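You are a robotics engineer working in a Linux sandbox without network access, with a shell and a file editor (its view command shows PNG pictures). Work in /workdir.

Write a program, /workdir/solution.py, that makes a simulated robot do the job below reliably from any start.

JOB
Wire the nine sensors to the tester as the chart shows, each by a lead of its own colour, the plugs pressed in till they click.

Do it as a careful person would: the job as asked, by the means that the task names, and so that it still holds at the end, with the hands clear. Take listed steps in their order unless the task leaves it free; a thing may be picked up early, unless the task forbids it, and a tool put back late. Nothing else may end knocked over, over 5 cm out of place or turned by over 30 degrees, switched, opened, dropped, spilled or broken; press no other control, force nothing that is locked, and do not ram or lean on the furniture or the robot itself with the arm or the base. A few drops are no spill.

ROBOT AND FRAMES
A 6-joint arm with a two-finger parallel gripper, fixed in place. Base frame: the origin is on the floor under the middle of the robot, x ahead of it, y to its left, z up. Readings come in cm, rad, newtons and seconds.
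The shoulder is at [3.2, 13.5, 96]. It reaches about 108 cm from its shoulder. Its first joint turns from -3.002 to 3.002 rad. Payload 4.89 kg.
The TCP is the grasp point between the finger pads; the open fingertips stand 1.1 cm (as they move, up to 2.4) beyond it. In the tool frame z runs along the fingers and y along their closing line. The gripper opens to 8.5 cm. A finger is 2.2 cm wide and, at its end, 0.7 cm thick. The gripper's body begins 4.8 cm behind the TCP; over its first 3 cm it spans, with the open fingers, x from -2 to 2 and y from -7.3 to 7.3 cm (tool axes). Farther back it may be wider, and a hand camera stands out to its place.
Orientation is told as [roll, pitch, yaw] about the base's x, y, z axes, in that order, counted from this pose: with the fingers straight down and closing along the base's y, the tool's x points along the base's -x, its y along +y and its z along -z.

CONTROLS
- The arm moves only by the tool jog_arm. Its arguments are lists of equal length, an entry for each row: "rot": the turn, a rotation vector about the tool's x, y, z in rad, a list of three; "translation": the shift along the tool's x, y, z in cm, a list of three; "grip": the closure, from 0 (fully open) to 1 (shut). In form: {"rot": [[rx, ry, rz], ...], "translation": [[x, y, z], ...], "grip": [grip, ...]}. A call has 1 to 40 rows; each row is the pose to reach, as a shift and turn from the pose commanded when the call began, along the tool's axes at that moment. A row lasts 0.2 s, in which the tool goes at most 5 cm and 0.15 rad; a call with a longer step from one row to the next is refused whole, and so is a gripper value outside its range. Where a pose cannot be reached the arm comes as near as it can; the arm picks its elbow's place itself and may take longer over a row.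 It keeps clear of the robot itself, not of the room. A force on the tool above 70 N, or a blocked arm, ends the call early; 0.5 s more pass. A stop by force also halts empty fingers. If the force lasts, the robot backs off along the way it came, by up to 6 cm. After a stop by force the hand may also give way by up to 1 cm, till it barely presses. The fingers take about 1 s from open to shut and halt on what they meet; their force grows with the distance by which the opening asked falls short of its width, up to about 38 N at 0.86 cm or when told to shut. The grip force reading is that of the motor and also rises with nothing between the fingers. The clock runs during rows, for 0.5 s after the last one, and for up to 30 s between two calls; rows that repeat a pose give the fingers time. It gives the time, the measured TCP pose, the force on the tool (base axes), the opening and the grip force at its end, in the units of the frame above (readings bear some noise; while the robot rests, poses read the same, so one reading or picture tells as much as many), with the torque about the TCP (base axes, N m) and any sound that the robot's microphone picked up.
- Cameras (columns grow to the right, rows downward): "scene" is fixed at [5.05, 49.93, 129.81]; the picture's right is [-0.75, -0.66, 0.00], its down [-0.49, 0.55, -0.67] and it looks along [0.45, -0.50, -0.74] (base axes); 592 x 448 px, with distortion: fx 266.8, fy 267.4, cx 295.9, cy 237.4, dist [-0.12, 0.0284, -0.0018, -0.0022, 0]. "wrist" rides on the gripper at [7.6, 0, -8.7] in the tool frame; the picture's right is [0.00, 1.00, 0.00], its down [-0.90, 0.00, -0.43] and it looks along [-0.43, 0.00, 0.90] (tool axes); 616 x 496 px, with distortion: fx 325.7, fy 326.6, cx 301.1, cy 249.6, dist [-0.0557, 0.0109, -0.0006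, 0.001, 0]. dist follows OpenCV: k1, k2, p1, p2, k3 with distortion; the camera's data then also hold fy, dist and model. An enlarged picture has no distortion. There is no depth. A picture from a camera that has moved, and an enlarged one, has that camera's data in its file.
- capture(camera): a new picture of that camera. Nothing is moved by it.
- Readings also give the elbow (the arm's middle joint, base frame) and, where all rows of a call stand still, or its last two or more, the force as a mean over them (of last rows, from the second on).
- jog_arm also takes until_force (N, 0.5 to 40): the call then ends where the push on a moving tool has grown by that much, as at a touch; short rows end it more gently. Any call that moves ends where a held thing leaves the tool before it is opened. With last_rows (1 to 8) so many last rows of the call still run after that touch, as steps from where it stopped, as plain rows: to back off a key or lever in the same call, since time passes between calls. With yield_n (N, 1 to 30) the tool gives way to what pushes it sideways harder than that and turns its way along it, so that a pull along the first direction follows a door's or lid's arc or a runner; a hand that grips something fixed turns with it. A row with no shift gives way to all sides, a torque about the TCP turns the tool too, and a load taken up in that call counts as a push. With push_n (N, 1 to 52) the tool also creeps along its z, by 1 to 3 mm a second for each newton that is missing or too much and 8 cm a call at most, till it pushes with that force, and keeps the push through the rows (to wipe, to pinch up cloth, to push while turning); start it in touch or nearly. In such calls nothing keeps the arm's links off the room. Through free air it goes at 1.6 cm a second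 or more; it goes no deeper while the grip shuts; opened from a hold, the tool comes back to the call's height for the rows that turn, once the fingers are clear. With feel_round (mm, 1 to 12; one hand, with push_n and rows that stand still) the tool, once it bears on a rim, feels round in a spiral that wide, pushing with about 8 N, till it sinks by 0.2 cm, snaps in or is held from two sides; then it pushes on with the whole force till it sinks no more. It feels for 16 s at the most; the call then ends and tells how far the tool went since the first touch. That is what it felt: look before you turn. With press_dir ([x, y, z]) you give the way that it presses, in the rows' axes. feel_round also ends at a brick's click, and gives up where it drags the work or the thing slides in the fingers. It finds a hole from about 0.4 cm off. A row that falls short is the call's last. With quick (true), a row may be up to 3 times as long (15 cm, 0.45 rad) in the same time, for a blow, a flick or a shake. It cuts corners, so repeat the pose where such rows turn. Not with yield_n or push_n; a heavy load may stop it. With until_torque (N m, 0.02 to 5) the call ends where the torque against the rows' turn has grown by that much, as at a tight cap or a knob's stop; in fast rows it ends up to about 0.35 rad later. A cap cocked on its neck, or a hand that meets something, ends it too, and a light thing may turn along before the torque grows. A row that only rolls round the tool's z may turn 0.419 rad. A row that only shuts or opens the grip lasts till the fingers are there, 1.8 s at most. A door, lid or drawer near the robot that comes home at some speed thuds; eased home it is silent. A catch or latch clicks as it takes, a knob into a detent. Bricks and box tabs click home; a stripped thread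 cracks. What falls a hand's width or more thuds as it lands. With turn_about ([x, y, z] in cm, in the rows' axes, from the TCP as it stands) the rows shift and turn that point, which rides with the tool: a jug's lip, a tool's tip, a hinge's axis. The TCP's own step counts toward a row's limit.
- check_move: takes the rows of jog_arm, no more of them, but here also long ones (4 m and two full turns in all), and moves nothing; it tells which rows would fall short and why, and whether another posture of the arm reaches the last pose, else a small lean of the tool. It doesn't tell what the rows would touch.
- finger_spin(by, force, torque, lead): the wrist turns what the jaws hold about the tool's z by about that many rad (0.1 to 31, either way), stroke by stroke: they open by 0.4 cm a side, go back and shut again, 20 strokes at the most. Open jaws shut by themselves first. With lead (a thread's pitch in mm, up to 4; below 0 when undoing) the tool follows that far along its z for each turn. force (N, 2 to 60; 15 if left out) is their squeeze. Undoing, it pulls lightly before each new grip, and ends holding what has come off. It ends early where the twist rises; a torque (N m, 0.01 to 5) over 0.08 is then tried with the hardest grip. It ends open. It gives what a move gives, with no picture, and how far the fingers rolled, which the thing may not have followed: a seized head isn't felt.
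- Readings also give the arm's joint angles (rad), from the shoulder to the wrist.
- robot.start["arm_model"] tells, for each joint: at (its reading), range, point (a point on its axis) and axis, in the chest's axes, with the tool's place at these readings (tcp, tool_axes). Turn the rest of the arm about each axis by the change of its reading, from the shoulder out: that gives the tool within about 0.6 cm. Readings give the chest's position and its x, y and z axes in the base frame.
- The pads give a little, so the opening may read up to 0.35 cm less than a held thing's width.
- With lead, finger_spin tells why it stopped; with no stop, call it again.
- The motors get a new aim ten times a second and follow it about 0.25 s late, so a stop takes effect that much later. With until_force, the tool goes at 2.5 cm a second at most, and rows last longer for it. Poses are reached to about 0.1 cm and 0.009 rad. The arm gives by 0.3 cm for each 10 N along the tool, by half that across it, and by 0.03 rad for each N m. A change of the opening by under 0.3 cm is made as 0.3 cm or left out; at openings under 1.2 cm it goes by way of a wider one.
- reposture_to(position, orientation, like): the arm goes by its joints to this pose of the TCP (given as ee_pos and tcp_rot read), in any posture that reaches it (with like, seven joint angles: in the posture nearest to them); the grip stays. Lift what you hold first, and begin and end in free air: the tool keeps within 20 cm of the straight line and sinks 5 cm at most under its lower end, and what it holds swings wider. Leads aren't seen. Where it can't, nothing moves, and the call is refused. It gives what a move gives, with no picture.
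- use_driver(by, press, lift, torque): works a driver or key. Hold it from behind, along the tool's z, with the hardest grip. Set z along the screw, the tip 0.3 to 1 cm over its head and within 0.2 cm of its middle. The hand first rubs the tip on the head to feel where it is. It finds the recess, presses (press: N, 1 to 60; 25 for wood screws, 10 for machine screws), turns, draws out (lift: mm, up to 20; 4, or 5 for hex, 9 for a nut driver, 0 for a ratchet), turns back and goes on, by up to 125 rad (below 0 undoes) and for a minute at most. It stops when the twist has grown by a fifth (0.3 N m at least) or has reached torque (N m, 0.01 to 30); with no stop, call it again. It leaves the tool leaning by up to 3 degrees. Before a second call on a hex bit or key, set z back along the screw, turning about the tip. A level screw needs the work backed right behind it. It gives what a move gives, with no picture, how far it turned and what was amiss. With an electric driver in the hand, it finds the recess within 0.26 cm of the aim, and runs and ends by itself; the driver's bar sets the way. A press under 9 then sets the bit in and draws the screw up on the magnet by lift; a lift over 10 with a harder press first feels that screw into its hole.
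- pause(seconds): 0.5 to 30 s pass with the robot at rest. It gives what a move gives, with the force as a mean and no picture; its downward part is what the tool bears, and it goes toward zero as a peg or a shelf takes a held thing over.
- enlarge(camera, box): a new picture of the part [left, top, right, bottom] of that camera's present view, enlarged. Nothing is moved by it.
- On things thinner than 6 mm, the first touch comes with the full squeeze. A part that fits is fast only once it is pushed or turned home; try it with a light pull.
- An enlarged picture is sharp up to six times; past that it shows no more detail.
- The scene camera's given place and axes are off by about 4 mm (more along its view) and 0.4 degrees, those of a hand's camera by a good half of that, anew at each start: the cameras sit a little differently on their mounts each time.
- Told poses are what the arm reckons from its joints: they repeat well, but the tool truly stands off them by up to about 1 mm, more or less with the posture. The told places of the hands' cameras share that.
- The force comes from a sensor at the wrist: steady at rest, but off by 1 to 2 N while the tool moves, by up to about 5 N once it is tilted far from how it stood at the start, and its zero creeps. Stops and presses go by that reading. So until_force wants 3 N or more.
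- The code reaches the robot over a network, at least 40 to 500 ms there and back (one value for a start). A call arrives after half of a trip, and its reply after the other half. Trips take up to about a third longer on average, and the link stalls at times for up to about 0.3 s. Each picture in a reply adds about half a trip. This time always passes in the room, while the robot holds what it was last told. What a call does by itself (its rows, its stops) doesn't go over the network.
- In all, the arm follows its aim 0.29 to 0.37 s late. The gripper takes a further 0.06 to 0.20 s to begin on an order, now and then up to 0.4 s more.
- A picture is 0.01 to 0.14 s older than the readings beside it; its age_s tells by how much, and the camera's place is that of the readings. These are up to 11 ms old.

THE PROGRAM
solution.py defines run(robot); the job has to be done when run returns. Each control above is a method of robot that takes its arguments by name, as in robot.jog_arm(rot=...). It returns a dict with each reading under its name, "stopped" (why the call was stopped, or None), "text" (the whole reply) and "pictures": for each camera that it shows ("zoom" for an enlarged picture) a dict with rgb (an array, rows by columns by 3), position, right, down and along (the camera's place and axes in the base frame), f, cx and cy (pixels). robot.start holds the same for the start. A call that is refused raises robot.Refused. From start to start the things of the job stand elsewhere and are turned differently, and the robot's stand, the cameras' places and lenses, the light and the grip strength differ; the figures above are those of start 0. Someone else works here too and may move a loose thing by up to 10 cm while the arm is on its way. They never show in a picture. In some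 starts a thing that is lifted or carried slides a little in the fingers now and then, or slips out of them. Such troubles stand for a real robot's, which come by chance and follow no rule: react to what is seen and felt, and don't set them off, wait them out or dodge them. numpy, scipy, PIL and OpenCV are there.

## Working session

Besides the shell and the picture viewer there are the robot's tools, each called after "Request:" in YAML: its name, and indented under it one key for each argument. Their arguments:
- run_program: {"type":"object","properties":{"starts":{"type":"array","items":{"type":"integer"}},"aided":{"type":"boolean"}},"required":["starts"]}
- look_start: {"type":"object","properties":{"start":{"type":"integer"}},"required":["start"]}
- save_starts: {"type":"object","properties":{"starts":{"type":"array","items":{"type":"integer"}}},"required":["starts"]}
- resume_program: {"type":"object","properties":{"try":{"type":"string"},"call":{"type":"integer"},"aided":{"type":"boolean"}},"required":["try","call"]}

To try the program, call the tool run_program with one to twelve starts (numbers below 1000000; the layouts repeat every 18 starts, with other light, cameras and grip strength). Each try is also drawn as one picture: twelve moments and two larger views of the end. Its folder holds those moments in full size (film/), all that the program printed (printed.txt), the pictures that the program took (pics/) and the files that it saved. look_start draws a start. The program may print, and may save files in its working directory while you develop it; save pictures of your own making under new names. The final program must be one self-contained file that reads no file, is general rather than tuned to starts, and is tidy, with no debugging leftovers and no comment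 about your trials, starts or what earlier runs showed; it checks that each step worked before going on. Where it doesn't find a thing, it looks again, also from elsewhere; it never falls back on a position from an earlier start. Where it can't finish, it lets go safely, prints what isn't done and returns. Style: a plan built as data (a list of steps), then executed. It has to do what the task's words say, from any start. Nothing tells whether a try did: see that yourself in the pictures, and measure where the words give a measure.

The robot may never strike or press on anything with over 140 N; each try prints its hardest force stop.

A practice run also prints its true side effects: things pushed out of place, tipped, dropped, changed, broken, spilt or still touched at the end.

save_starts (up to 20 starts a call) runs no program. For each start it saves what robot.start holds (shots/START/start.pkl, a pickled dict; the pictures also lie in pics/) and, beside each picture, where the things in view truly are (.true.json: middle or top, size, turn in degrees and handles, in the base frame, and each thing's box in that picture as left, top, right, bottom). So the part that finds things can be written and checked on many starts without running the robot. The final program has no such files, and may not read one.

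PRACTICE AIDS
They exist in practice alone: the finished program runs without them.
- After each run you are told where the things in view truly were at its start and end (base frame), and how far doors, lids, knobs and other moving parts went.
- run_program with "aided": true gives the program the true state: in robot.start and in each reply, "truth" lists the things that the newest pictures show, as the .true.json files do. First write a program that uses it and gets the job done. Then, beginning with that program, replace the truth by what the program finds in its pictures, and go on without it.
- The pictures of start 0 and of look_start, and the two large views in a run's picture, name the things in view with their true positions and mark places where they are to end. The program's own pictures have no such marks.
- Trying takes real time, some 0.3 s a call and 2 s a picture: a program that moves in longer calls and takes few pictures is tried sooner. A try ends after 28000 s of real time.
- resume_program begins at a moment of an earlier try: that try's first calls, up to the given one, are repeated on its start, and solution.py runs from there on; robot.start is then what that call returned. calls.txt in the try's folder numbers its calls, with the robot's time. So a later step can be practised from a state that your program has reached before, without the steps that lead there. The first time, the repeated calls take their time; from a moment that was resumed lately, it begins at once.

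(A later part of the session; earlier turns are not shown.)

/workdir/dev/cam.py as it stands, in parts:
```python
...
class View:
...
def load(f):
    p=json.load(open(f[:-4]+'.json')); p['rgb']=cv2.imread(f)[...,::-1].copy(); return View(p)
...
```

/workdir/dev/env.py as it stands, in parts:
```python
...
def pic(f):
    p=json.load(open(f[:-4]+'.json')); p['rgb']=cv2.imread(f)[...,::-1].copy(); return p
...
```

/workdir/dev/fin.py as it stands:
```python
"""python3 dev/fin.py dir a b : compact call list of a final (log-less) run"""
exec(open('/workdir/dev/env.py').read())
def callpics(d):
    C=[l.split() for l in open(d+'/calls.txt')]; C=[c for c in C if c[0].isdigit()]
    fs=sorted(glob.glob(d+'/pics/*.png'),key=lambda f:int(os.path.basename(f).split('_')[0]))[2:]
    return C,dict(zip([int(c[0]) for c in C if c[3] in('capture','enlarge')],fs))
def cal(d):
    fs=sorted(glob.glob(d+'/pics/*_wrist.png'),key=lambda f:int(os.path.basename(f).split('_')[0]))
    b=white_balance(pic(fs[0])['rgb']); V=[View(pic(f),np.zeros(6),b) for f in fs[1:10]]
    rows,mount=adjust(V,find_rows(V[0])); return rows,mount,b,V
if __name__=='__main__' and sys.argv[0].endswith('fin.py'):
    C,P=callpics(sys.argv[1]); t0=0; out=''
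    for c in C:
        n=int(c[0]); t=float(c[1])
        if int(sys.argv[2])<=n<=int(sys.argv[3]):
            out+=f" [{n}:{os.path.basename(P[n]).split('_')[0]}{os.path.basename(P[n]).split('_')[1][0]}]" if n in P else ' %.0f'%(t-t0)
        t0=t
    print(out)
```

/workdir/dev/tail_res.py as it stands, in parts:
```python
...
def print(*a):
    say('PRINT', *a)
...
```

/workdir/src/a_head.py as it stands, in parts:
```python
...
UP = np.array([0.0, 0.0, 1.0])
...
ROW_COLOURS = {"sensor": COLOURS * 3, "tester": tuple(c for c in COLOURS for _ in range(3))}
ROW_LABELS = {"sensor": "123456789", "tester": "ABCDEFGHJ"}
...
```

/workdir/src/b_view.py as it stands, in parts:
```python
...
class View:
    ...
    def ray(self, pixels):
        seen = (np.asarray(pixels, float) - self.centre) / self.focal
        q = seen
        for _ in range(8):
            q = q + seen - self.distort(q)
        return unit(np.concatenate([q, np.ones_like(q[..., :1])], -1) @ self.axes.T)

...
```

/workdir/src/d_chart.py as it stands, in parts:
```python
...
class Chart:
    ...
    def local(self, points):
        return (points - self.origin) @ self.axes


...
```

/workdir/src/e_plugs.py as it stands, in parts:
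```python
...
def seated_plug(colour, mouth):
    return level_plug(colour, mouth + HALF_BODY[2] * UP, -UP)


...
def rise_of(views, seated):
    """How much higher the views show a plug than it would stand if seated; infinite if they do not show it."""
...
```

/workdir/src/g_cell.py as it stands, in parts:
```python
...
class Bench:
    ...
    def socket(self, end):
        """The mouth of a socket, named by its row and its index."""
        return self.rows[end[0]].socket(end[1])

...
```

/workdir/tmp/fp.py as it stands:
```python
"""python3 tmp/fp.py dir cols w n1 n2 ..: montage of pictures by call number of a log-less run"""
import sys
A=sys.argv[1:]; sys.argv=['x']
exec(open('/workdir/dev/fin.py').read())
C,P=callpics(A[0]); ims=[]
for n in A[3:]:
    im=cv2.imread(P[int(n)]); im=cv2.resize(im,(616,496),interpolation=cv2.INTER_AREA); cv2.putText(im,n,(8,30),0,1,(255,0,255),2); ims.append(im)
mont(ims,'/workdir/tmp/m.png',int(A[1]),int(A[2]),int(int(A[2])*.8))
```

```bash
cd /workdir; for s in 213 214 215 217 221 223; do cp -r runs/060_start$s keep/; done; df -h . | tail -1; python3 dev/fin.py keep/060_start213 440 678
```

```text
/dev/vda        252G   13G   70G  15% /
 3 [441:495w] 4 [443:497w] 3 3 [446:500z] 2 2 2 [450:504z] 6 13 [453:508z] 6 [455:510z] 1 3 2 1 1 3 6 4 [464:519w] 2 [466:521w] 4 3 [469:524z] 2 2 2 [473:528z] 19 3 5 5 2 1 3 2 1 1 [484:540z] 3 2 1 [488:544z] 2 8 5 4 5 [494:550z] 6 [496:552z] 3 2 3 1 1 2 2 2 6 6 [507:564w] 3 [509:566w] 4 [511:568w] 5 3 [514:571z] 2 2 2 [518:575z] 5 4 8 [522:579z] 6 [524:581z] 2 2 3 1 1 2 3 6 5 [534:592w] 2 [536:594w] 2 [538:596w] 3 [540:598w] 2 [542:600w] 2 [544:602w] 3 [546:604w] 3 [548:606w] 3 [550:608w] 2 [552:610w] 2 [554:612w] 3 [556:614w] 24 7 2 4 [561:619z] 7 1 [564:623z] 2 2 3 1 1 2 3 6 3 [574:633w] 2 [576:635w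] 2 [578:637w] 2 [580:639w] 2 [582:641w] 2 [584:643w] 3 [586:645w] 3 [588:647w] 2 [590:649w] 2 [592:651w] 2 [594:653w] 2 [596:655w] 20 8 2 3 [601:661z] 4 1 [604:664z] 3 2 3 1 1 2 3 6 3 [614:674w] 2 [616:676w] 2 [618:678w] 2 [620:680w] 2 [622:682w] 2 [624:684w] 3 [626:686w] 3 [628:688w] 3 [630:690w] 2 [632:692w] 2 [634:694w] 2 [636:696w] 21 8 2 3 [641:702z] 5 1 [644:705z] 3 3 2 1 1 1 2 6 3 [654:715w] 2 [656:717w] 2 [658:719w] 2 [660:721w] 2 [662:723w] 2 [664:725w] 2 [666:727w] 2 [668:729w] 3 [670:731w] 2 [672:733w] 2 [674:735w] 2 [676:737w] 12 2
```

```bash
cd /workdir && python3 tmp/fp.py keep/060_start213 3 520 453 455 561 564 601 604 641 644 662
```

```text
(no output)
```

View /workdir/tmp/m.png

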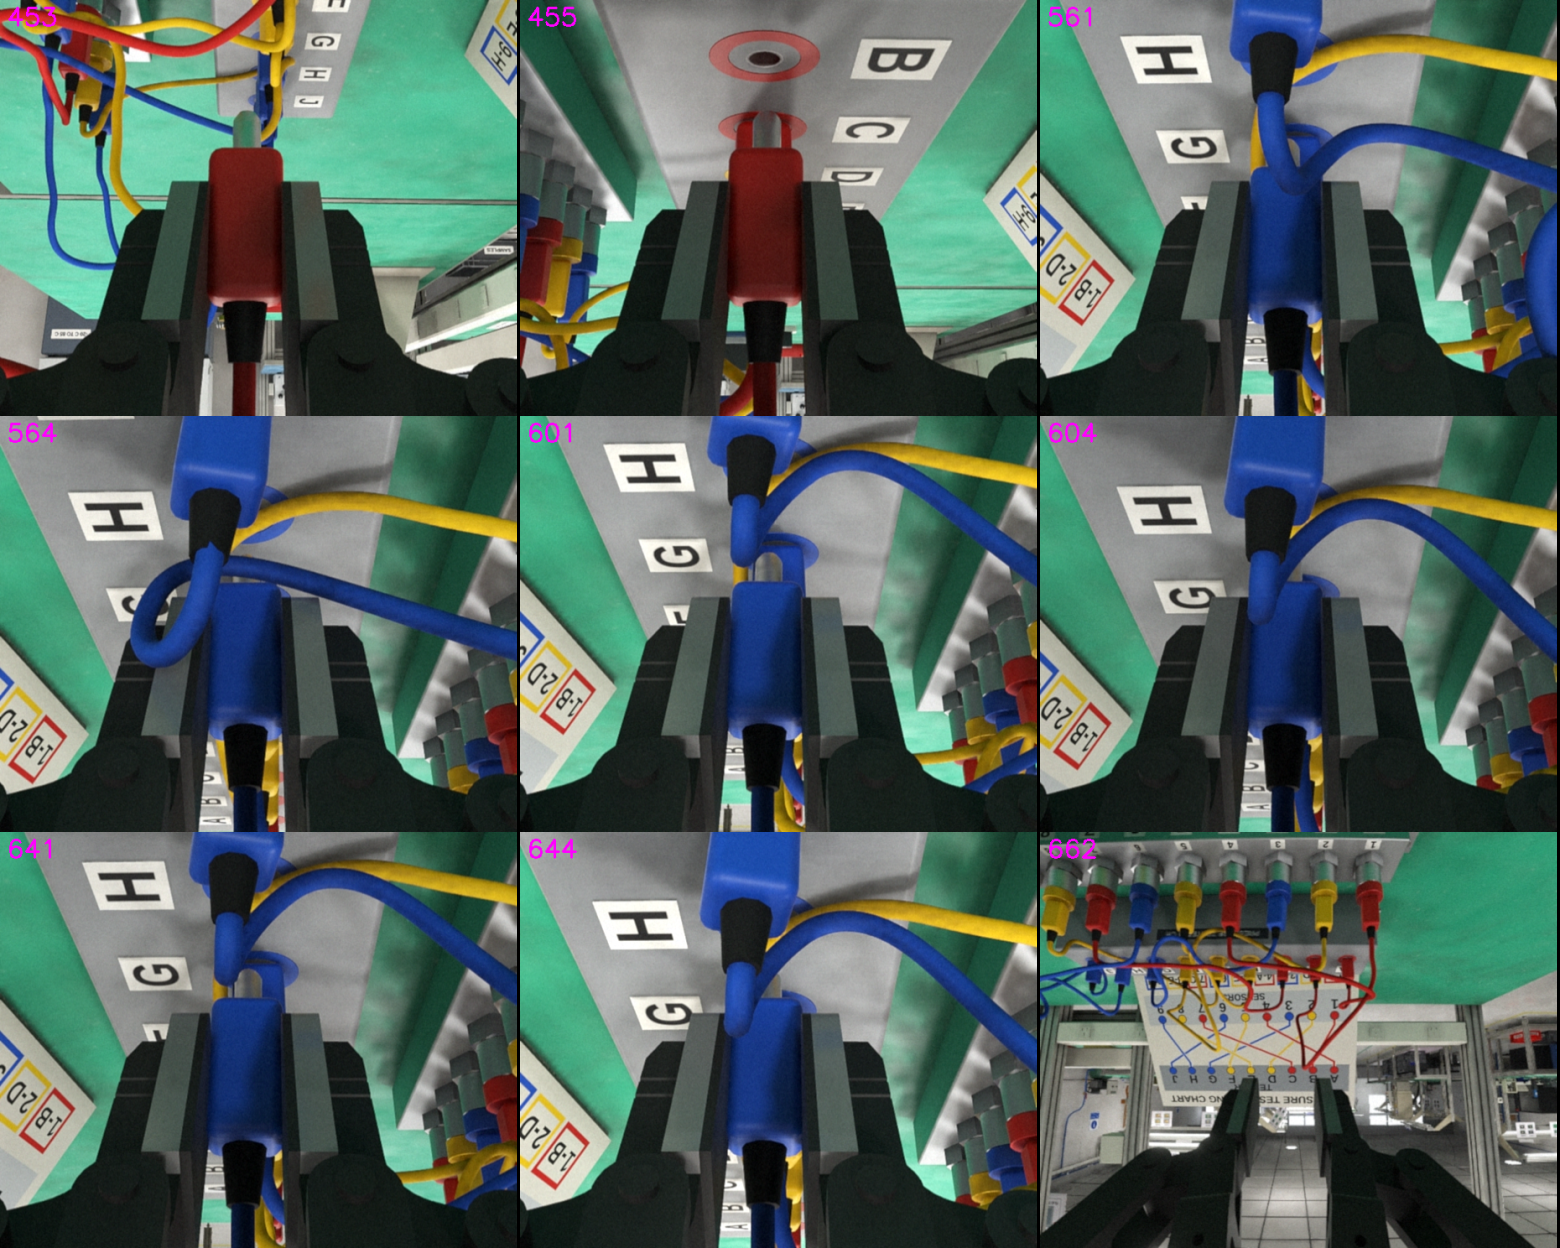

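```bash
cd /workdir && python3 dev/fin.py keep/060_start217 560 781;  python3 dev/fin.py keep/060_start221 1000 1215
```

```text
 3 1 1 2 2 6 3 [567:627w] 2 [569:629w] 2 [571:631w] 2 [573:633w] 2 [575:635w] 2 [577:637w] 2 [579:639w] 2 [581:641w] 3 [583:643w] 3 [585:645w] 2 [587:647w] 2 [589:649w] 13 7 2 3 [594:654z] 10 1 [597:657z] 3 2 3 1 3 [603:663z] 5 2 3 3 5 2 4 5 2 3 3 6 7 7 2 3 21 3 5 [623:685z] 10 1 [626:688z] 1 2 3 1 1 2 2 6 4 [636:698w] 3 [638:700w] 4 [640:702w] 6 3 [643:705z] 2 2 2 [647:709z] 5 4 10 [651:713z] 6 [653:715z] 3 2 3 1 1 2 3 6 3 [663:726w] 3 [665:728w] 2 [667:730w] 2 [669:732w] 3 [671:734w] 2 [673:736w] 2 [675:738w] 2 [677:740w] 2 [679:742w] 2 [681:744w] 2 [683:746w] 3 [685:748w] 19 7 2 3 2 3 6 2 8 2 3 [697:761z] 9 1 [700:764z] 2 2 3 1 1 2 3 6 3 [710:774w] 2 [712:776w] 2 [714:778w] 2 [716:780w] 2 [718:782w] 2 [720:784w] 2 [722:786w] 2 [724:788w] 2 [726:790w] 2 [728:792w] 2 [730:794w] 2 [732:796w] 15 7 2 3 2 3 6 2 7 2 3 [744:809z] 7 1 [747:812z] 1 2 3 1 1 2 3 6 3 [757:822w] 2 [759:824w] 2 [761:826w] 2 [763:828w] 2 [765:830w] 2 [767:832w] 2 [769:834w] 3 [771:836w] 4 [773:838w] 3 [775:840w] 3 [777:842w] 3 [779:844w] 13 2
 2 1 1 [1003:1072z] 3 2 6 1 2 6 2 [1011:1080w] 3 [1013:1082w] 2 [1015:1084w] 4 3 [1018:1087z] 2 2 2 [1022:1091z] 2 2 1 2 1 1 [1029:1098z] 2 2 2 [1033:1102z] 2 2 1 [1037:1106z] 2 2 6 1 2 6 2 [1045:1114w] 2 [1047:1116w] 2 [1049:1118w] 3 3 [1052:1121z] 2 2 2 [1056:1126z] 2 2 1 2 1 1 [1063:1133z] 2 2 1 [1067:1137z] 1 2 1 [1071:1141z] 1 2 6 1 2 6 2 [1079:1149w] 3 [1081:1151w] 2 [1083:1153w] 4 7 1 3 12 8 5 [1091:1161z] 6 [1093:1163z] 3 2 2 1 1 1 2 6 5 [1103:1173w] 3 [1105:1175w] 4 [1107:1177w] 6 3 [1110:1180z] 2 2 2 [1114:1184z] 2 2 1 3 2 [1120:1191z] 3 2 2 1 2 6 1 2 6 3 [1131:1202w] 4 [1133:1204w] 4 [1135:1206w] 6 3 [1138:1209z] 2 2 2 [1142:1213z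] 2 2 1 1 1 [1148:1219z] 3 2 6 1 2 6 2 [1156:1227w] 3 [1158:1229w] 4 [1160:1231w] 6 3 [1163:1234z] 2 2 2 [1167:1238z] 4 4 11 [1171:1242z] 10 1 [1174:1245z] 1 2 3 1 1 2 2 6 2 [1184:1255w] 2 [1186:1258w] 2 [1188:1260w] 2 [1190:1262w] 2 [1192:1264w] 2 [1194:1266w] 2 [1196:1268w] 2 [1198:1270w] 2 [1200:1272w] 2 [1202:1274w] 2 [1204:1276w] 2 [1206:1278w] 15 7 1 3 2 2 6 1 3
```

```bash
cd /workdir && python3 tmp/fp.py keep/060_start217 3 520 594 597 623 626 697 700 744 747 765
```

```text
(no output)
```

View /workdir/tmp/m.png

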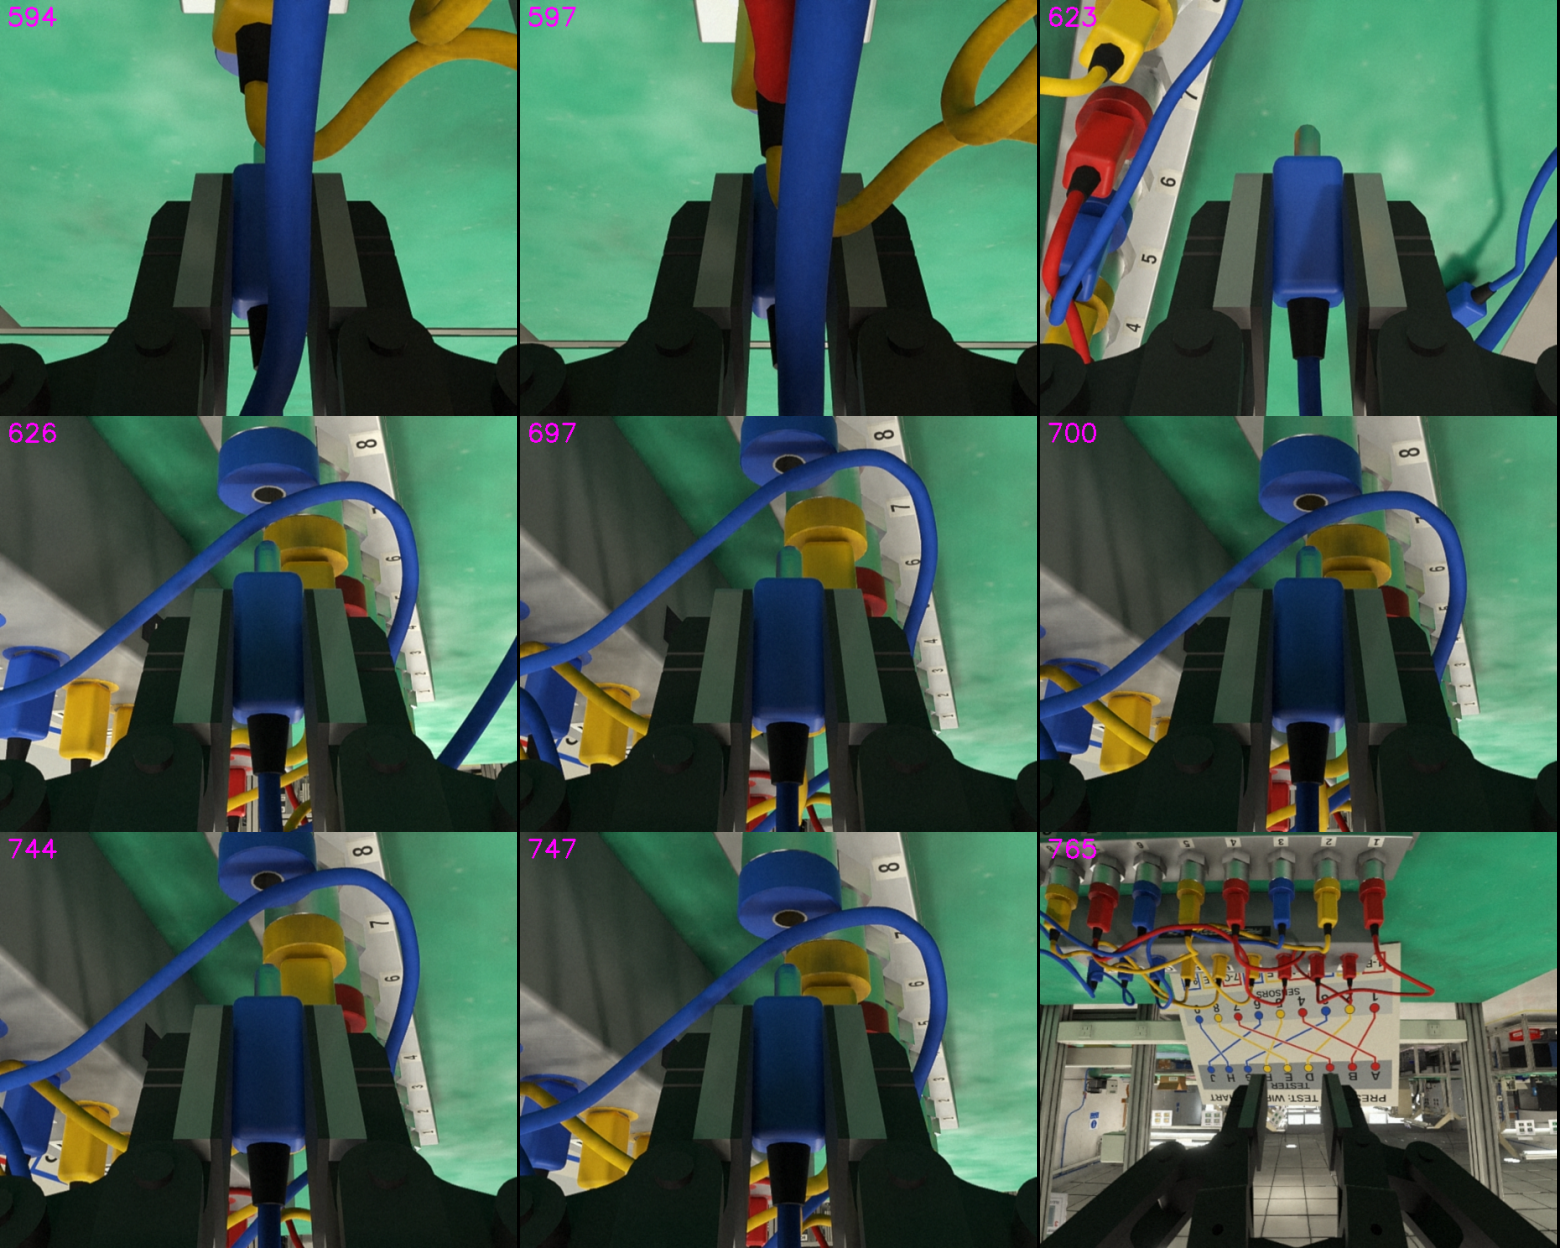

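```bash
cd /workdir && cat src/g_cell.py | sed -n 1,125p; nproc; ls -d runs/0[2-6]* | sed 's/_start.*//' | uniq -c | tr '\n' ' '
```

```text
# ---------------------------------------------------------------- what is where

CELL = 0.15            # the bench map's grain
ROW_BOX = {"sensor": np.array([[-2.5, -21.0, -7.0], [2.5, 21.0, -4.0]]),
           "tester": np.array([[-3.3, -20.0, -7.0], [3.3, 20.0, 0.0]])}
SENSOR_SECTION = np.array([[-1.3, -7.0], [1.3, 0.0]])
ARCHES_BOX = np.array([[-1.0, -20.0, 0.0], [12.0, 20.0, 14.0]])     # where the cables of wired leads may stand
LINK_RADII = np.array([5.8, 4.5, 5.8, 4.5, 5.8, 4.5])


def hand_spheres(opening):
    """The hand as spheres (x, y, z, radius) in the tool frame: its finger ends, and the rest."""
    ends, rest = [], []
    for side in (-1, 1):
        ends += [(x, side * (opening / 2 + 0.35), z, 0.35) for x in (-0.8, 0, 0.8) for z in (2.1, 1.3, 0.5)]
        ends += [(0, side * (opening / 2 + 0.7), z, 0.7) for z in (1.2, 0.3, -0.6)]
        rest += [(0, side * y, z, r) for y, z, r in ((opening / 2 + 1.6, -2.4, 1.5), (opening / 4 + 3.6, -4.6, 1.4),
                                                     (5.4, -7.0, 1.3), (1.8, -5.5, 2.0), (2.2, -8.0, 2.0))]
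        rest += [(x, side * 0.9, z, 0.6) for x, z in ((-4.95, -8.45), (-4.95, -11.5), (8.4, -8.6), (7.0, -9.3))]
        rest += [(x, side * 1.5, -10.2, 1.0) for x in (-2.5, 2.5)]
    rest += [(0, 0, -6.8, 2.0), (8.2, 0, -10, 1.6), (5.3, 0, -11.3, 1.0)]
    rest += [(0, 0, z, 3.9) for z in (-12.5, -15, -17.5, -20)]
    return np.array(ends), np.array(rest)


def box_distance(points, box):
    out = np.maximum(box[0] - points, points - box[1])
    return np.linalg.norm(np.maximum(out, 0), axis=-1) + np.minimum(out.max(-1), 0)


@dataclass
class Lead:
    """A loose lead, seen from one plug, with as much of its cable as could be followed."""
    plug: Plug
    mate: Plug | None
    cable: np.ndarray

    @property
    def curl(self):
        """From -1 to 1: whether the other end lies right or left of the way that the cable sets out."""
        end = self.mate.tail if self.mate else self.cable[-1]
        return float(np.clip((end - self.plug.tail) @ np.cross(self.plug.way, UP) / 2, -1, 1))

    @property
    def coiled(self):
        return np.linalg.norm(self.cable - self.plug.tail, axis=1).max() < min(10.0, 0.3 * len(self.cable) - 2)

    @property
    def plugs(self):
        return [self.plug] + [self.mate] * (self.mate is not None)


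class Bench:
    """The rack, the chart, the plugs that are in, and a map of the loose leads."""

    def __init__(self, linkage, rows, chart):
        self.linkage, self.rows, self.chart = linkage, rows, chart
        self.frame = rows["sensor"]
        self.seated = {}      # for each socket with a plug, the yaw of the hand that pressed it in
        self.loose = []
        self.marks = []       # (place, cost): where something did not work, or a plug was laid ready
        self.corner = np.array([-36.0, -66.0])
        back, left = np.meshgrid(np.arange(-36, 34, CELL), np.arange(-66, 66, CELL), indexing="ij")
        self.ground = self.place(back, left, 0.3)
        self.paint = np.zeros(back.shape, np.uint8)
        self.top = np.zeros(back.shape, np.uint8)

    def place(self, back, left, height):
        """The point that far behind and left of the middle sensor, and that high above the bench."""
        local = np.broadcast_arrays(back, left, height + BENCH_Z - self.frame.middle[2])
        return self.frame.middle + np.stack(local, -1) @ self.frame.axes.T

    def socket(self, end):
        """The mouth of a socket, named by its row and its index."""
        return self.rows[end[0]].socket(end[1])

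    def cells(self, points):
        index = np.round((self.frame.local(points)[..., :2] - self.corner) / CELL).astype(int)
        return tuple(np.moveaxis(np.clip(index, 0, np.array(self.top.shape) - 1), -1, 0))

    def distance(self, points):
        """From each point to the nearest thing that stands on the bench."""
        sheet = self.chart.local(points)
        gaps = [box_distance(row.local(points), ROW_BOX[kind]) for kind, row in self.rows.items()]
        back, left, height = np.moveaxis(self.frame.local(points), -1, 0)
        radius = np.hypot(back, left - PITCH * np.clip(np.round(left / PITCH), -4, 4))
        gaps += [box_distance(np.stack([radius, height], -1), SENSOR_SECTION), box_distance(sheet, CHART_BOX)]
        mouths = np.reshape([self.socket(end) for end in self.seated], (-1, 3))
        gaps += [box_distance(points[..., None, :] - mouths, np.outer([0, top], UP)).min(-1, initial=99) - half_width
                 for top, half_width in ((2.6, 0.9), (4.2, 0.4))]     # the seated plugs' bodies and boots
        return np.min(gaps, 0)

    def clearance(self, pose, opening, fingers=True, arches=False):
        """The least gap between the robot and the bench or what stands on it; negative if out of reach."""
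        links = self.linkage.solve(pose)
        if links is None:
            return -99.0
        ends, rest = hand_spheres(opening)
        spheres = np.vstack([ends, rest]) if fingers else rest
        points = np.vstack([pose[0] + spheres[:, :3] @ pose[1].T, links])
        gaps = np.minimum(self.distance(points), points[:, 2] - BENCH_Z)
        if arches and self.seated:
            gaps = np.minimum(gaps, box_distance(self.frame.local(points), ARCHES_BOX))
        return float(np.min(gaps - np.concatenate([spheres[:, 3], LINK_RADII])))

    def in_sight(self, view, points):
        """Which points on the bench a view shows steeply, and not behind the fingers, rack or chart."""
        slope = (view.position - points) / (view.position - points)[..., 2:]
        seen = above_fingers(view, points) & (np.linalg.norm(slope, axis=-1) < 1.45)
        for height in (0, 3, 6, 9, 12) if self.seated else (0, 3, 6):
            back, left, _ = np.moveaxis(self.frame.local(points + height * slope), -1, 0)
            seen &= (back < -1.6) | (np.abs(left) > 18)
        sheet, eye = self.chart.local(points), self.chart.local(view.position)
        across = eye[0] + (sheet[..., 0] - eye[0]) * eye[2] / np.maximum(eye[2] - sheet[..., 2], 1e-3)
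        return seen & ((sheet[..., 2] > 0) | (np.abs(across) > CHART_BOX[1, 0]))

    def update(self, view):
        """Replace what is known of the part of the bench that a view shows."""
        seen = self.in_sight(view, self.ground)
        pixels = view.pixel(self.ground[seen])
        green = np.zeros_like(self.top)
        green[seen] = sample(view.tint("green"), pixels) > 0.3
        known = cv2.findNonZero(self.top | cv2.morphologyEx(green, cv2.MORPH_OPEN, disc(5)))
        if known is not None:
            cv2.fillConvexPoly(self.top, cv2.convexHull(known), 1)
2
      4 runs/020       4 runs/021       8 runs/022       8 runs/023       4 runs/024       4 runs/025       1 runs/027       1 runs/028       1 runs/029       1 runs/030       1 runs/031       1 runs/032       8 runs/033       1 runs/034       1 runs/035       1 runs/036       1 runs/037       1 runs/038       1 runs/039       1 runs/040       1 runs/041       1 runs/042       1 runs/043       1 runs/044       1 runs/045       1 runs/046       1 runs/047      12 runs/048       1 runs/049       1 runs/050       1 runs/051       1 runs/052       1 runs/053       1 runs/054      12 runs/055       1 runs/057       1 runs/058       1 runs/059      12 runs/060 
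```

```bash
cd /workdir && cat > dev/post.py <<'EOF'
"""python3 dev/post.py dirs : order of presses and the checks of log-less runs"""
import sys
A=sys.argv[1:]; sys.argv=['x']
exec(open('/workdir/dev/fin.py').read())
say=lambda *a:None
def name(e): return ROW_LABELS[e[0]][e[1]]
def post(d):
    f='/workdir/tmp/post_'+os.path.basename(d)+'.txt'
    if os.path.exists(f): return open(f).read()
    rows,mount,b,V=cal(d); C,P=callpics(d); out=[]; grp=[]; fr=rows['sensor']
    ends=[(k,i) for k in rows for i in range(9)]
    def flush():
        if len(grp)>=12:
            views=[View(pic(P[n]),mount,b) for n in grp[:12]]
            r={e:rise_of(views,seated_plug(ROW_COLOURS[e[0]][e[1]],rows[e[0]].socket(e[1]))) for e in ends}
            out.append(f'<{grp[0]} '+' '.join(f'{name(e)}:{x:.2f}' for e,x in r.items() if x>0.12)+'>')
        grp.clear()
    for n in sorted(P):
        j=json.load(open(P[n][:-4]+'.json'))
        if 'wrist' in P[n]:
            ax=np.array([j[k] for k in('right','down','along')]).T; s=ax@[0,-0.319,0.948]
            t=fr.local(np.array(j['position'])+30*s)
            if n>20 and (grp or abs(t[0]-5)<7 and abs(abs(t[1])-9)<6 and s[2]>-0.9): grp.append(n)
            if len(grp)==12: flush()
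        else:
            flush()
            v=View(dict(j,rgb=np.zeros((2,2,3))),mount); c=v.position+13.6*v.ray([v.centre[0]*0+pic(P[n])['rgb'].shape[1]/2,pic(P[n])['rgb'].shape[0]/2])
            e=min(ends,key=lambda e:np.linalg.norm(rows[e[0]].socket(e[1])+3.6*UP-c))
            if np.linalg.norm(rows[e[0]].socket(e[1])+3.6*UP-c)<1.0: out.append(f'{name(e)}@{n}')
    flush(); s=os.path.basename(d)+' '+' '.join(out); open(f,'w').write(s); return s
from multiprocessing import Pool
with Pool(4) as p:
    for s in p.imap(post,A): print(s)
EOF
time OMP_NUM_THREADS=1 python3 dev/post.py runs/055_* runs/060_* | sed 's/@[0-9]*//g'
```

```text
055_start200 5 F 8 E 3 G 2 D 9 H 6 J 7 C 1 B 4 A <536 E:0.12>
055_start201 5 F 8 E 2 D 3 G 9 H 6 J 7 C 1 B 4 A <511 H:0.36> H <557 H:0.34> H <603 H:0.21>
055_start202 2 D 7 C 8 E 1 B 4 A 5 F 3 G 9 H 6 J <493 >
055_start203 2 D 7 C 8 E 5 F 3 G 9 H 6 J 1 B 4 A <503 >
055_start204 8 E 5 F 3 G 2 D D 9 H 7 C 1 B 6 J 4 A <516 >
055_start205 8 E 2 D 5 F 7 C 3 G 9 H 6 J 1 B 4 A <557 >
055_start206 5 F 8 E 3 G 9 H 6 J 2 D 7 C 1 B 4 A <516 >
055_start207 2 D 7 1 B 4 A 8 E 5 F 3 G G 9 H 6 6 J <526 E:0.32> E <566 >
055_start208 5 5 F F 5 5 3 G 8 E 9 H 2 D 7 C 6 J 1 B 4 A <785 F:inf> 5 5 <1019 5:inf 7:0.21 C:0.32 F:inf> <1043 2:inf 3:inf 4:inf 5:inf 7:0.19 C:0.33 E:inf F:inf> C C <1105 5:inf B:0.13 F:inf>
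055_start209 2 D 7 C 8 E 1 B 4 A 5 5 F 3 G 9 H 6 J <556 4:inf>
055_start210 5 F 8 E 2 D 3 G 9 H 7 C 1 B 4 A 6 J <511 >
055_start211 2 D 7 C 8 E 1 B 4 A 5 5 F 3 G 9 H 6 J <537 F:0.27> F F <577 >
060_start212 2 D 7 C 8 E 5 F 3 G 9 H 6 J 1 B 4 A <518 >
060_start213 5 F 8 E 3 G 2 D 9 H 7 C 6 J 1 B A <534 H:0.27> H H <574 H:0.33> H H <614 H:0.34> H H <654 H:0.36>
060_start214 2 D 7 7 C 8 E 1 B 4 A 5 F 3 G 9 H 6 J <536 6:0.17 E:0.20> E E <601 6:0.18> 6 J <679 >
060_start215 2 D 7 C 8 E 5 5 F F F F 5 F 1 B 4 A 3 G 9 H 6 J <751 7:0.21 C:0.17 D:0.12> 7 7 <791 C:0.18> C C <831 D:0.12>
060_start216 2 D 7 C 8 E 1 B 5 F 3 G 9 H 6 J 4 A <525 >
060_start217 5 F 8 E 2 D 3 G 9 H 6 J 7 C 1 B 4 4 A <567 9:0.27 E:0.14> 9 9 9 H <663 5:inf 6:0.16 9:0.35 A:0.13 C:0.13> 9 9 <710 5:inf 6:0.15 9:0.34 C:0.13 D:0.12> 9 9 <757 5:0.13 6:0.16 9:0.24 A:0.12 B:0.13 C:0.13 J:0.15>
060_start218 5 F 8 E 3 G 2 D 9 H 6 J 7 C 1 B A <537 >
060_start219 5 F 8 E 2 D 3 G 9 H 7 C 1 B 6 J 4 A <501 >
060_start220 8 8 E 5 F 3 G 2 D 9 H 6 J 7 C C 1 B 4 A <506 >
060_start221 2 D D 7 C 8 E 1 B 4 A 5 F F F 3 G G 9 H H 6 J <580 1:0.13 2:0.13 3:0.15 5:0.20 6:0.43 9:0.13 A:0.16 B:0.12 C:0.15 D:0.13 E:0.15 F:0.17 H:0.16 J:0.15> 5 6 6 J <738 1:0.13 2:0.12 3:0.16 5:inf 6:0.23 7:0.12 8:inf 9:0.15 A:0.18 B:0.15 C:0.17 D:0.16 G:0.22 H:0.13 J:0.15> C C A A G G G G G 6 6 <943 3:0.16 5:inf 6:0.16 A:0.16 B:0.17 C:0.16 D:0.13 F:0.20> 5 5 F <1184 3:0.15 6:0.15 7:0.13 8:inf A:0.16 B:0.17 C:0.18 D:0.15 F:0.13 G:0.14 H:0.14 J:0.15>
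060_start222 8 E 5 F 3 G 2 D 9 H 6 J 7 C 1 B 4 A <510 >
060_start223 8 E 2 D 7 C 5 F 3 G 9 H 1 B 4 4 A <842 6:0.17 7:0.30 C:0.15 H:0.18 J:inf> 7 7 H H <977 6:inf 7:0.38 C:0.16 J:inf> 7 7 C C <1071 6:inf J:inf> <1095 6:inf D:inf E:inf F:inf G:inf J:inf> <1133 6:inf J:inf>
real	5m50.029s
user	10m40.122s
sys	0m5.384s
```

```bash
cd /workdir && cat tmp/post_060_start223.txt | cut -c1-300; echo; python3 dev/fin.py keep/060_start223 300 620
```

```text
060_start223 8@32 E@59 2@85 D@114 7@140 C@167 5@192 F@218 3@244 G@280 9@332 H@367 1@685 B@740 4@767 4@772 A@832 <842 6:0.17 7:0.30 C:0.15 H:0.18 J:inf> 7@869 7@872 H@892 H@895 <977 6:inf 7:0.38 C:0.16 J:inf> 7@1012 7@1015 C@1028 C@1031 <1071 6:inf J:inf> <1095 6:inf D:inf E:inf F:inf G:inf J:inf> <1

 [300:347w] 10 3 [303:350z] 2 1 2 6 7 [309:357z] 2 3 2 4 2 2 6 7 3 [319:367z] 2 2 2 [323:372z] 9 9 9 2 5 [329:378z] 5 5 [332:381z] 4 2 3 1 2 2 3 6 5 [342:392w] 3 [344:394w] 5 [346:396w] 4 3 [349:399z] 2 2 2 [353:403z] 3 2 1 2 1 2 [360:411z] 3 4 4 10 [365:416z] 9 [367:418z] 3 2 3 1 1 1 2 1 2 3 6 2 [380:432w] 3 [382:434w] 4 [384:436w] 2 [386:438w] 3 [388:440w] 3 [390:442w] 2 [392:444w] 4 [394:446w] 3 [396:448w] 3 [398:450w] 3 [400:452w] 3 [402:454w] 3 [404:456w] 8 3 [407:460z] 2 2 6 4 [412:465w] 3 3 [415:468z] 1 3 6 3 [420:473w] 3 [422:475w] 2 [424:477w] 3 [426:479w] 3 [428:481w] 2 [430:483w] 4 [432:485w] 3 [434:488w] 3 [436:490w] 3 [438:492w] 3 [440:494w] 3 [442:496w] 7 3 [445:499z] 1 3 6 4 [450:504w] 3 [452:506w] 2 [454:508w] 3 [456:510w] 3 [458:512w] 2 [460:514w] 4 [462:516w] 3 [464:518w] 3 [466:521w] 3 [468:523w] 3 [470:525w] 3 [472:527w] 6 3 [475:530z] 1 2 6 4 [480:535w] 3 [482:537w] 3 [484:539w] 3 [486:541w] 3 [488:543w] 2 [490:545w] 4 [492:547w] 3 [494:549w] 3 [496:551w] 3 [498:553w] 3 [500:556w] 3 [502:558w] 7 3 [505:561z] 2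 2 6 4 [510:566w] 4 [512:568w] 3 [514:570w] 3 [516:572w] 3 [518:574w] 2 [520:576w] 4 [522:578w] 3 [524:580w] 3 [526:582w] 3 [528:584w] 3 [530:586w] 3 [532:588w] 7 3 [535:592z] 2 2 6 4 [540:597w] 3 [542:599w] 2 [544:601w] 3 [546:603w] 4 [548:605w] 2 [550:607w] 5 [552:609w] 3 [554:611w] 3 [556:613w] 3 [558:615w] 4 [560:617w] 3 [562:619w] 7 3 [565:622z] 2 3 6 4 [570:628w] 4 3 [573:631z] 2 2 2 [577:635z] 6 3 3 4 4 5 2 7 2 5 4 3 2 3 2 4 2 4 3 5 2 4 5 4 3 8 1 2 1 2 2 2 6 2 4 2 2 2 2 2 2 3 2
```

View /workdir/keep/060_start223/film.png

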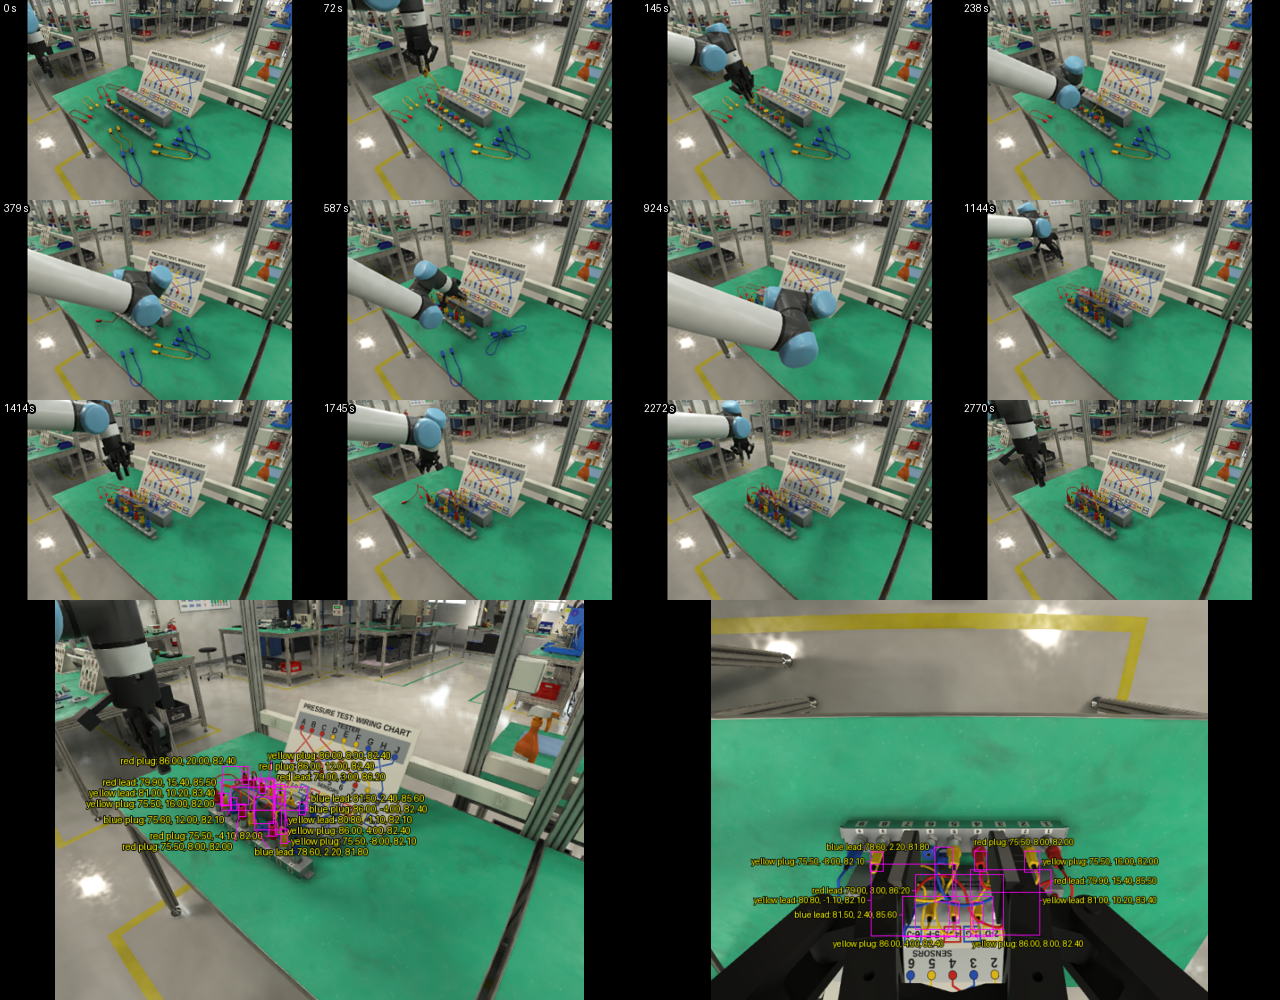

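```bash
cd /workdir && python3 tmp/fp.py keep/060_start223 4 400 300 303 319 323 329 342 402 404 407 415 573 577
```

```text
(no output)
```

View /workdir/tmp/m.png

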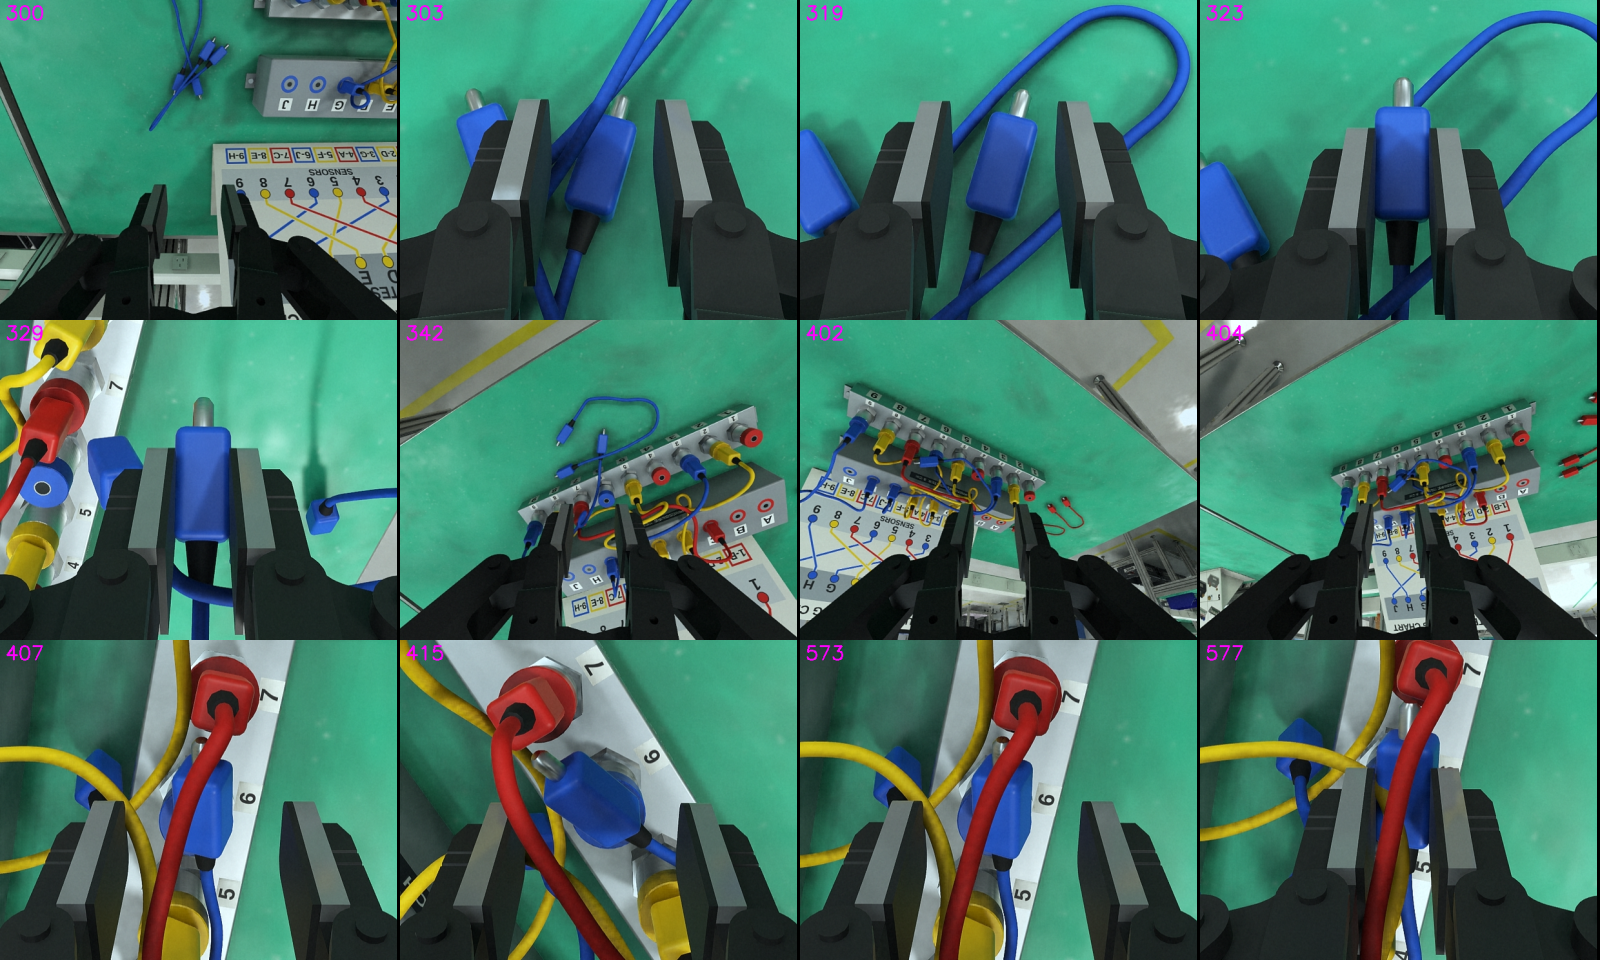

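```bash
cd /workdir && cat tmp/post_060_start221.txt | cut -c1-200; echo; python3 dev/fin.py keep/060_start221 310 450; python3 dev/fin.py keep/060_start221 600 700;  cat tmp/post_060_start214.txt | cut -c1-200; echo; python3 dev/fin.py keep/060_start214 556 680
```

```text
060_start221 2@32 D@59 D@95 7@123 C@150 8@176 E@203 1@229 B@257 4@294 A@323 5@350 F@377 F@385 F@393 3@419 G@446 G@454 9@480 H@507 H@517 6@543 J@570 <580 1:0.13 2:0.13 3:0.15 5:0.20 6:0.43 9:0.13 A:0.1

 3 [311:357z] 1 [313:359z] 2 2 2 [317:363z] 5 4 9 [321:367z] 6 [323:369z] 1 2 2 1 2 2 6 4 [332:379w] 2 [334:381w] 4 [336:383w] 6 3 [339:386z] 2 2 2 [343:390z] 9 5 3 5 [348:396z] 6 [350:398z] 3 2 2 1 1 1 2 6 6 [360:409w] 3 [362:411w] 2 [364:413w] 4 3 [367:416z] 2 2 2 [371:420z] 4 4 10 [375:424z] 6 [377:426z] 1 2 1 2 [382:432z] 5 1 [385:435z] 1 2 1 2 [390:440z] 4 1 [393:443z] 1 2 3 1 1 2 2 6 5 [403:453w] 1 [405:455w] 6 3 [408:459z] 2 2 2 [412:463z] 8 10 3 5 [417:468z] 6 [419:470z] 4 2 3 1 1 2 2 6 6 [429:481w] 3 [431:483w] 2 [433:485w] 5 3 [436:488z] 2 1 2 [440:492z] 5 4 10 [444:496z] 6 [446:498z] 1 2 1 2
 [600:658w] 2 [602:660w] 17 7 1 3 [607:665z] 3 1 1 2 6 6 7 1 2 6 2 7 1 2 6 2 7 1 2 6 2 7 1 2 6 2 7 1 2 6 2 7 1 2 6 2 7 1 2 6 2 7 1 2 6 2 7 1 2 6 2 7 1 2 6 2 7 1 2 6 6 7 2 3 [672:733z] 4 2 1 2 6 7 7 1 3 21 8 5 [685:746z] 10 1 [688:750z] 1 2 2 2 1 2 2 6 6 [698:760w] 3 [700:762w]
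060_start214 2@32 D@59 7@85 7@127 C@153 8@181 E@208 1@235 B@262 4@288 A@314 5@341 F@368 3@393 G@420 9@446 H@473 6@499 J@526 <536 6:0.17 E:0.20> E@588 E@591 <601 6:0.18> 6@642 J@669 <679 >

 [556:613w] 2 [558:615w] 14 7 1 2 6 2 7 2 2 6 2 7 1 2 6 2 7 2 2 6 2 8 2 2 6 2 7 2 3 [588:646z] 6 1 [591:649z] 1 2 2 1 1 1 2 6 2 [601:660w] 2 [603:662w] 2 [605:664w] 3 [607:666w] 3 [609:668w] 2 [611:670w] 3 [613:672w] 2 [615:674w] 3 [617:676w] 2 [619:678w] 2 [621:680w] 2 [623:682w] 18 7 2 2 1 1 2 6 6 7 1 3 21 8 5 [639:699z] 10 1 [642:702z] 2 2 2 1 1 1 2 6 7 [652:712w] 3 [654:714w] 3 [656:716w] 2 3 [659:720z] 2 2 2 [663:724z] 4 4 10 [667:728z] 6 [669:730z] 1 2 2 1 1 1 2 6 3 [679:740w] 2
```

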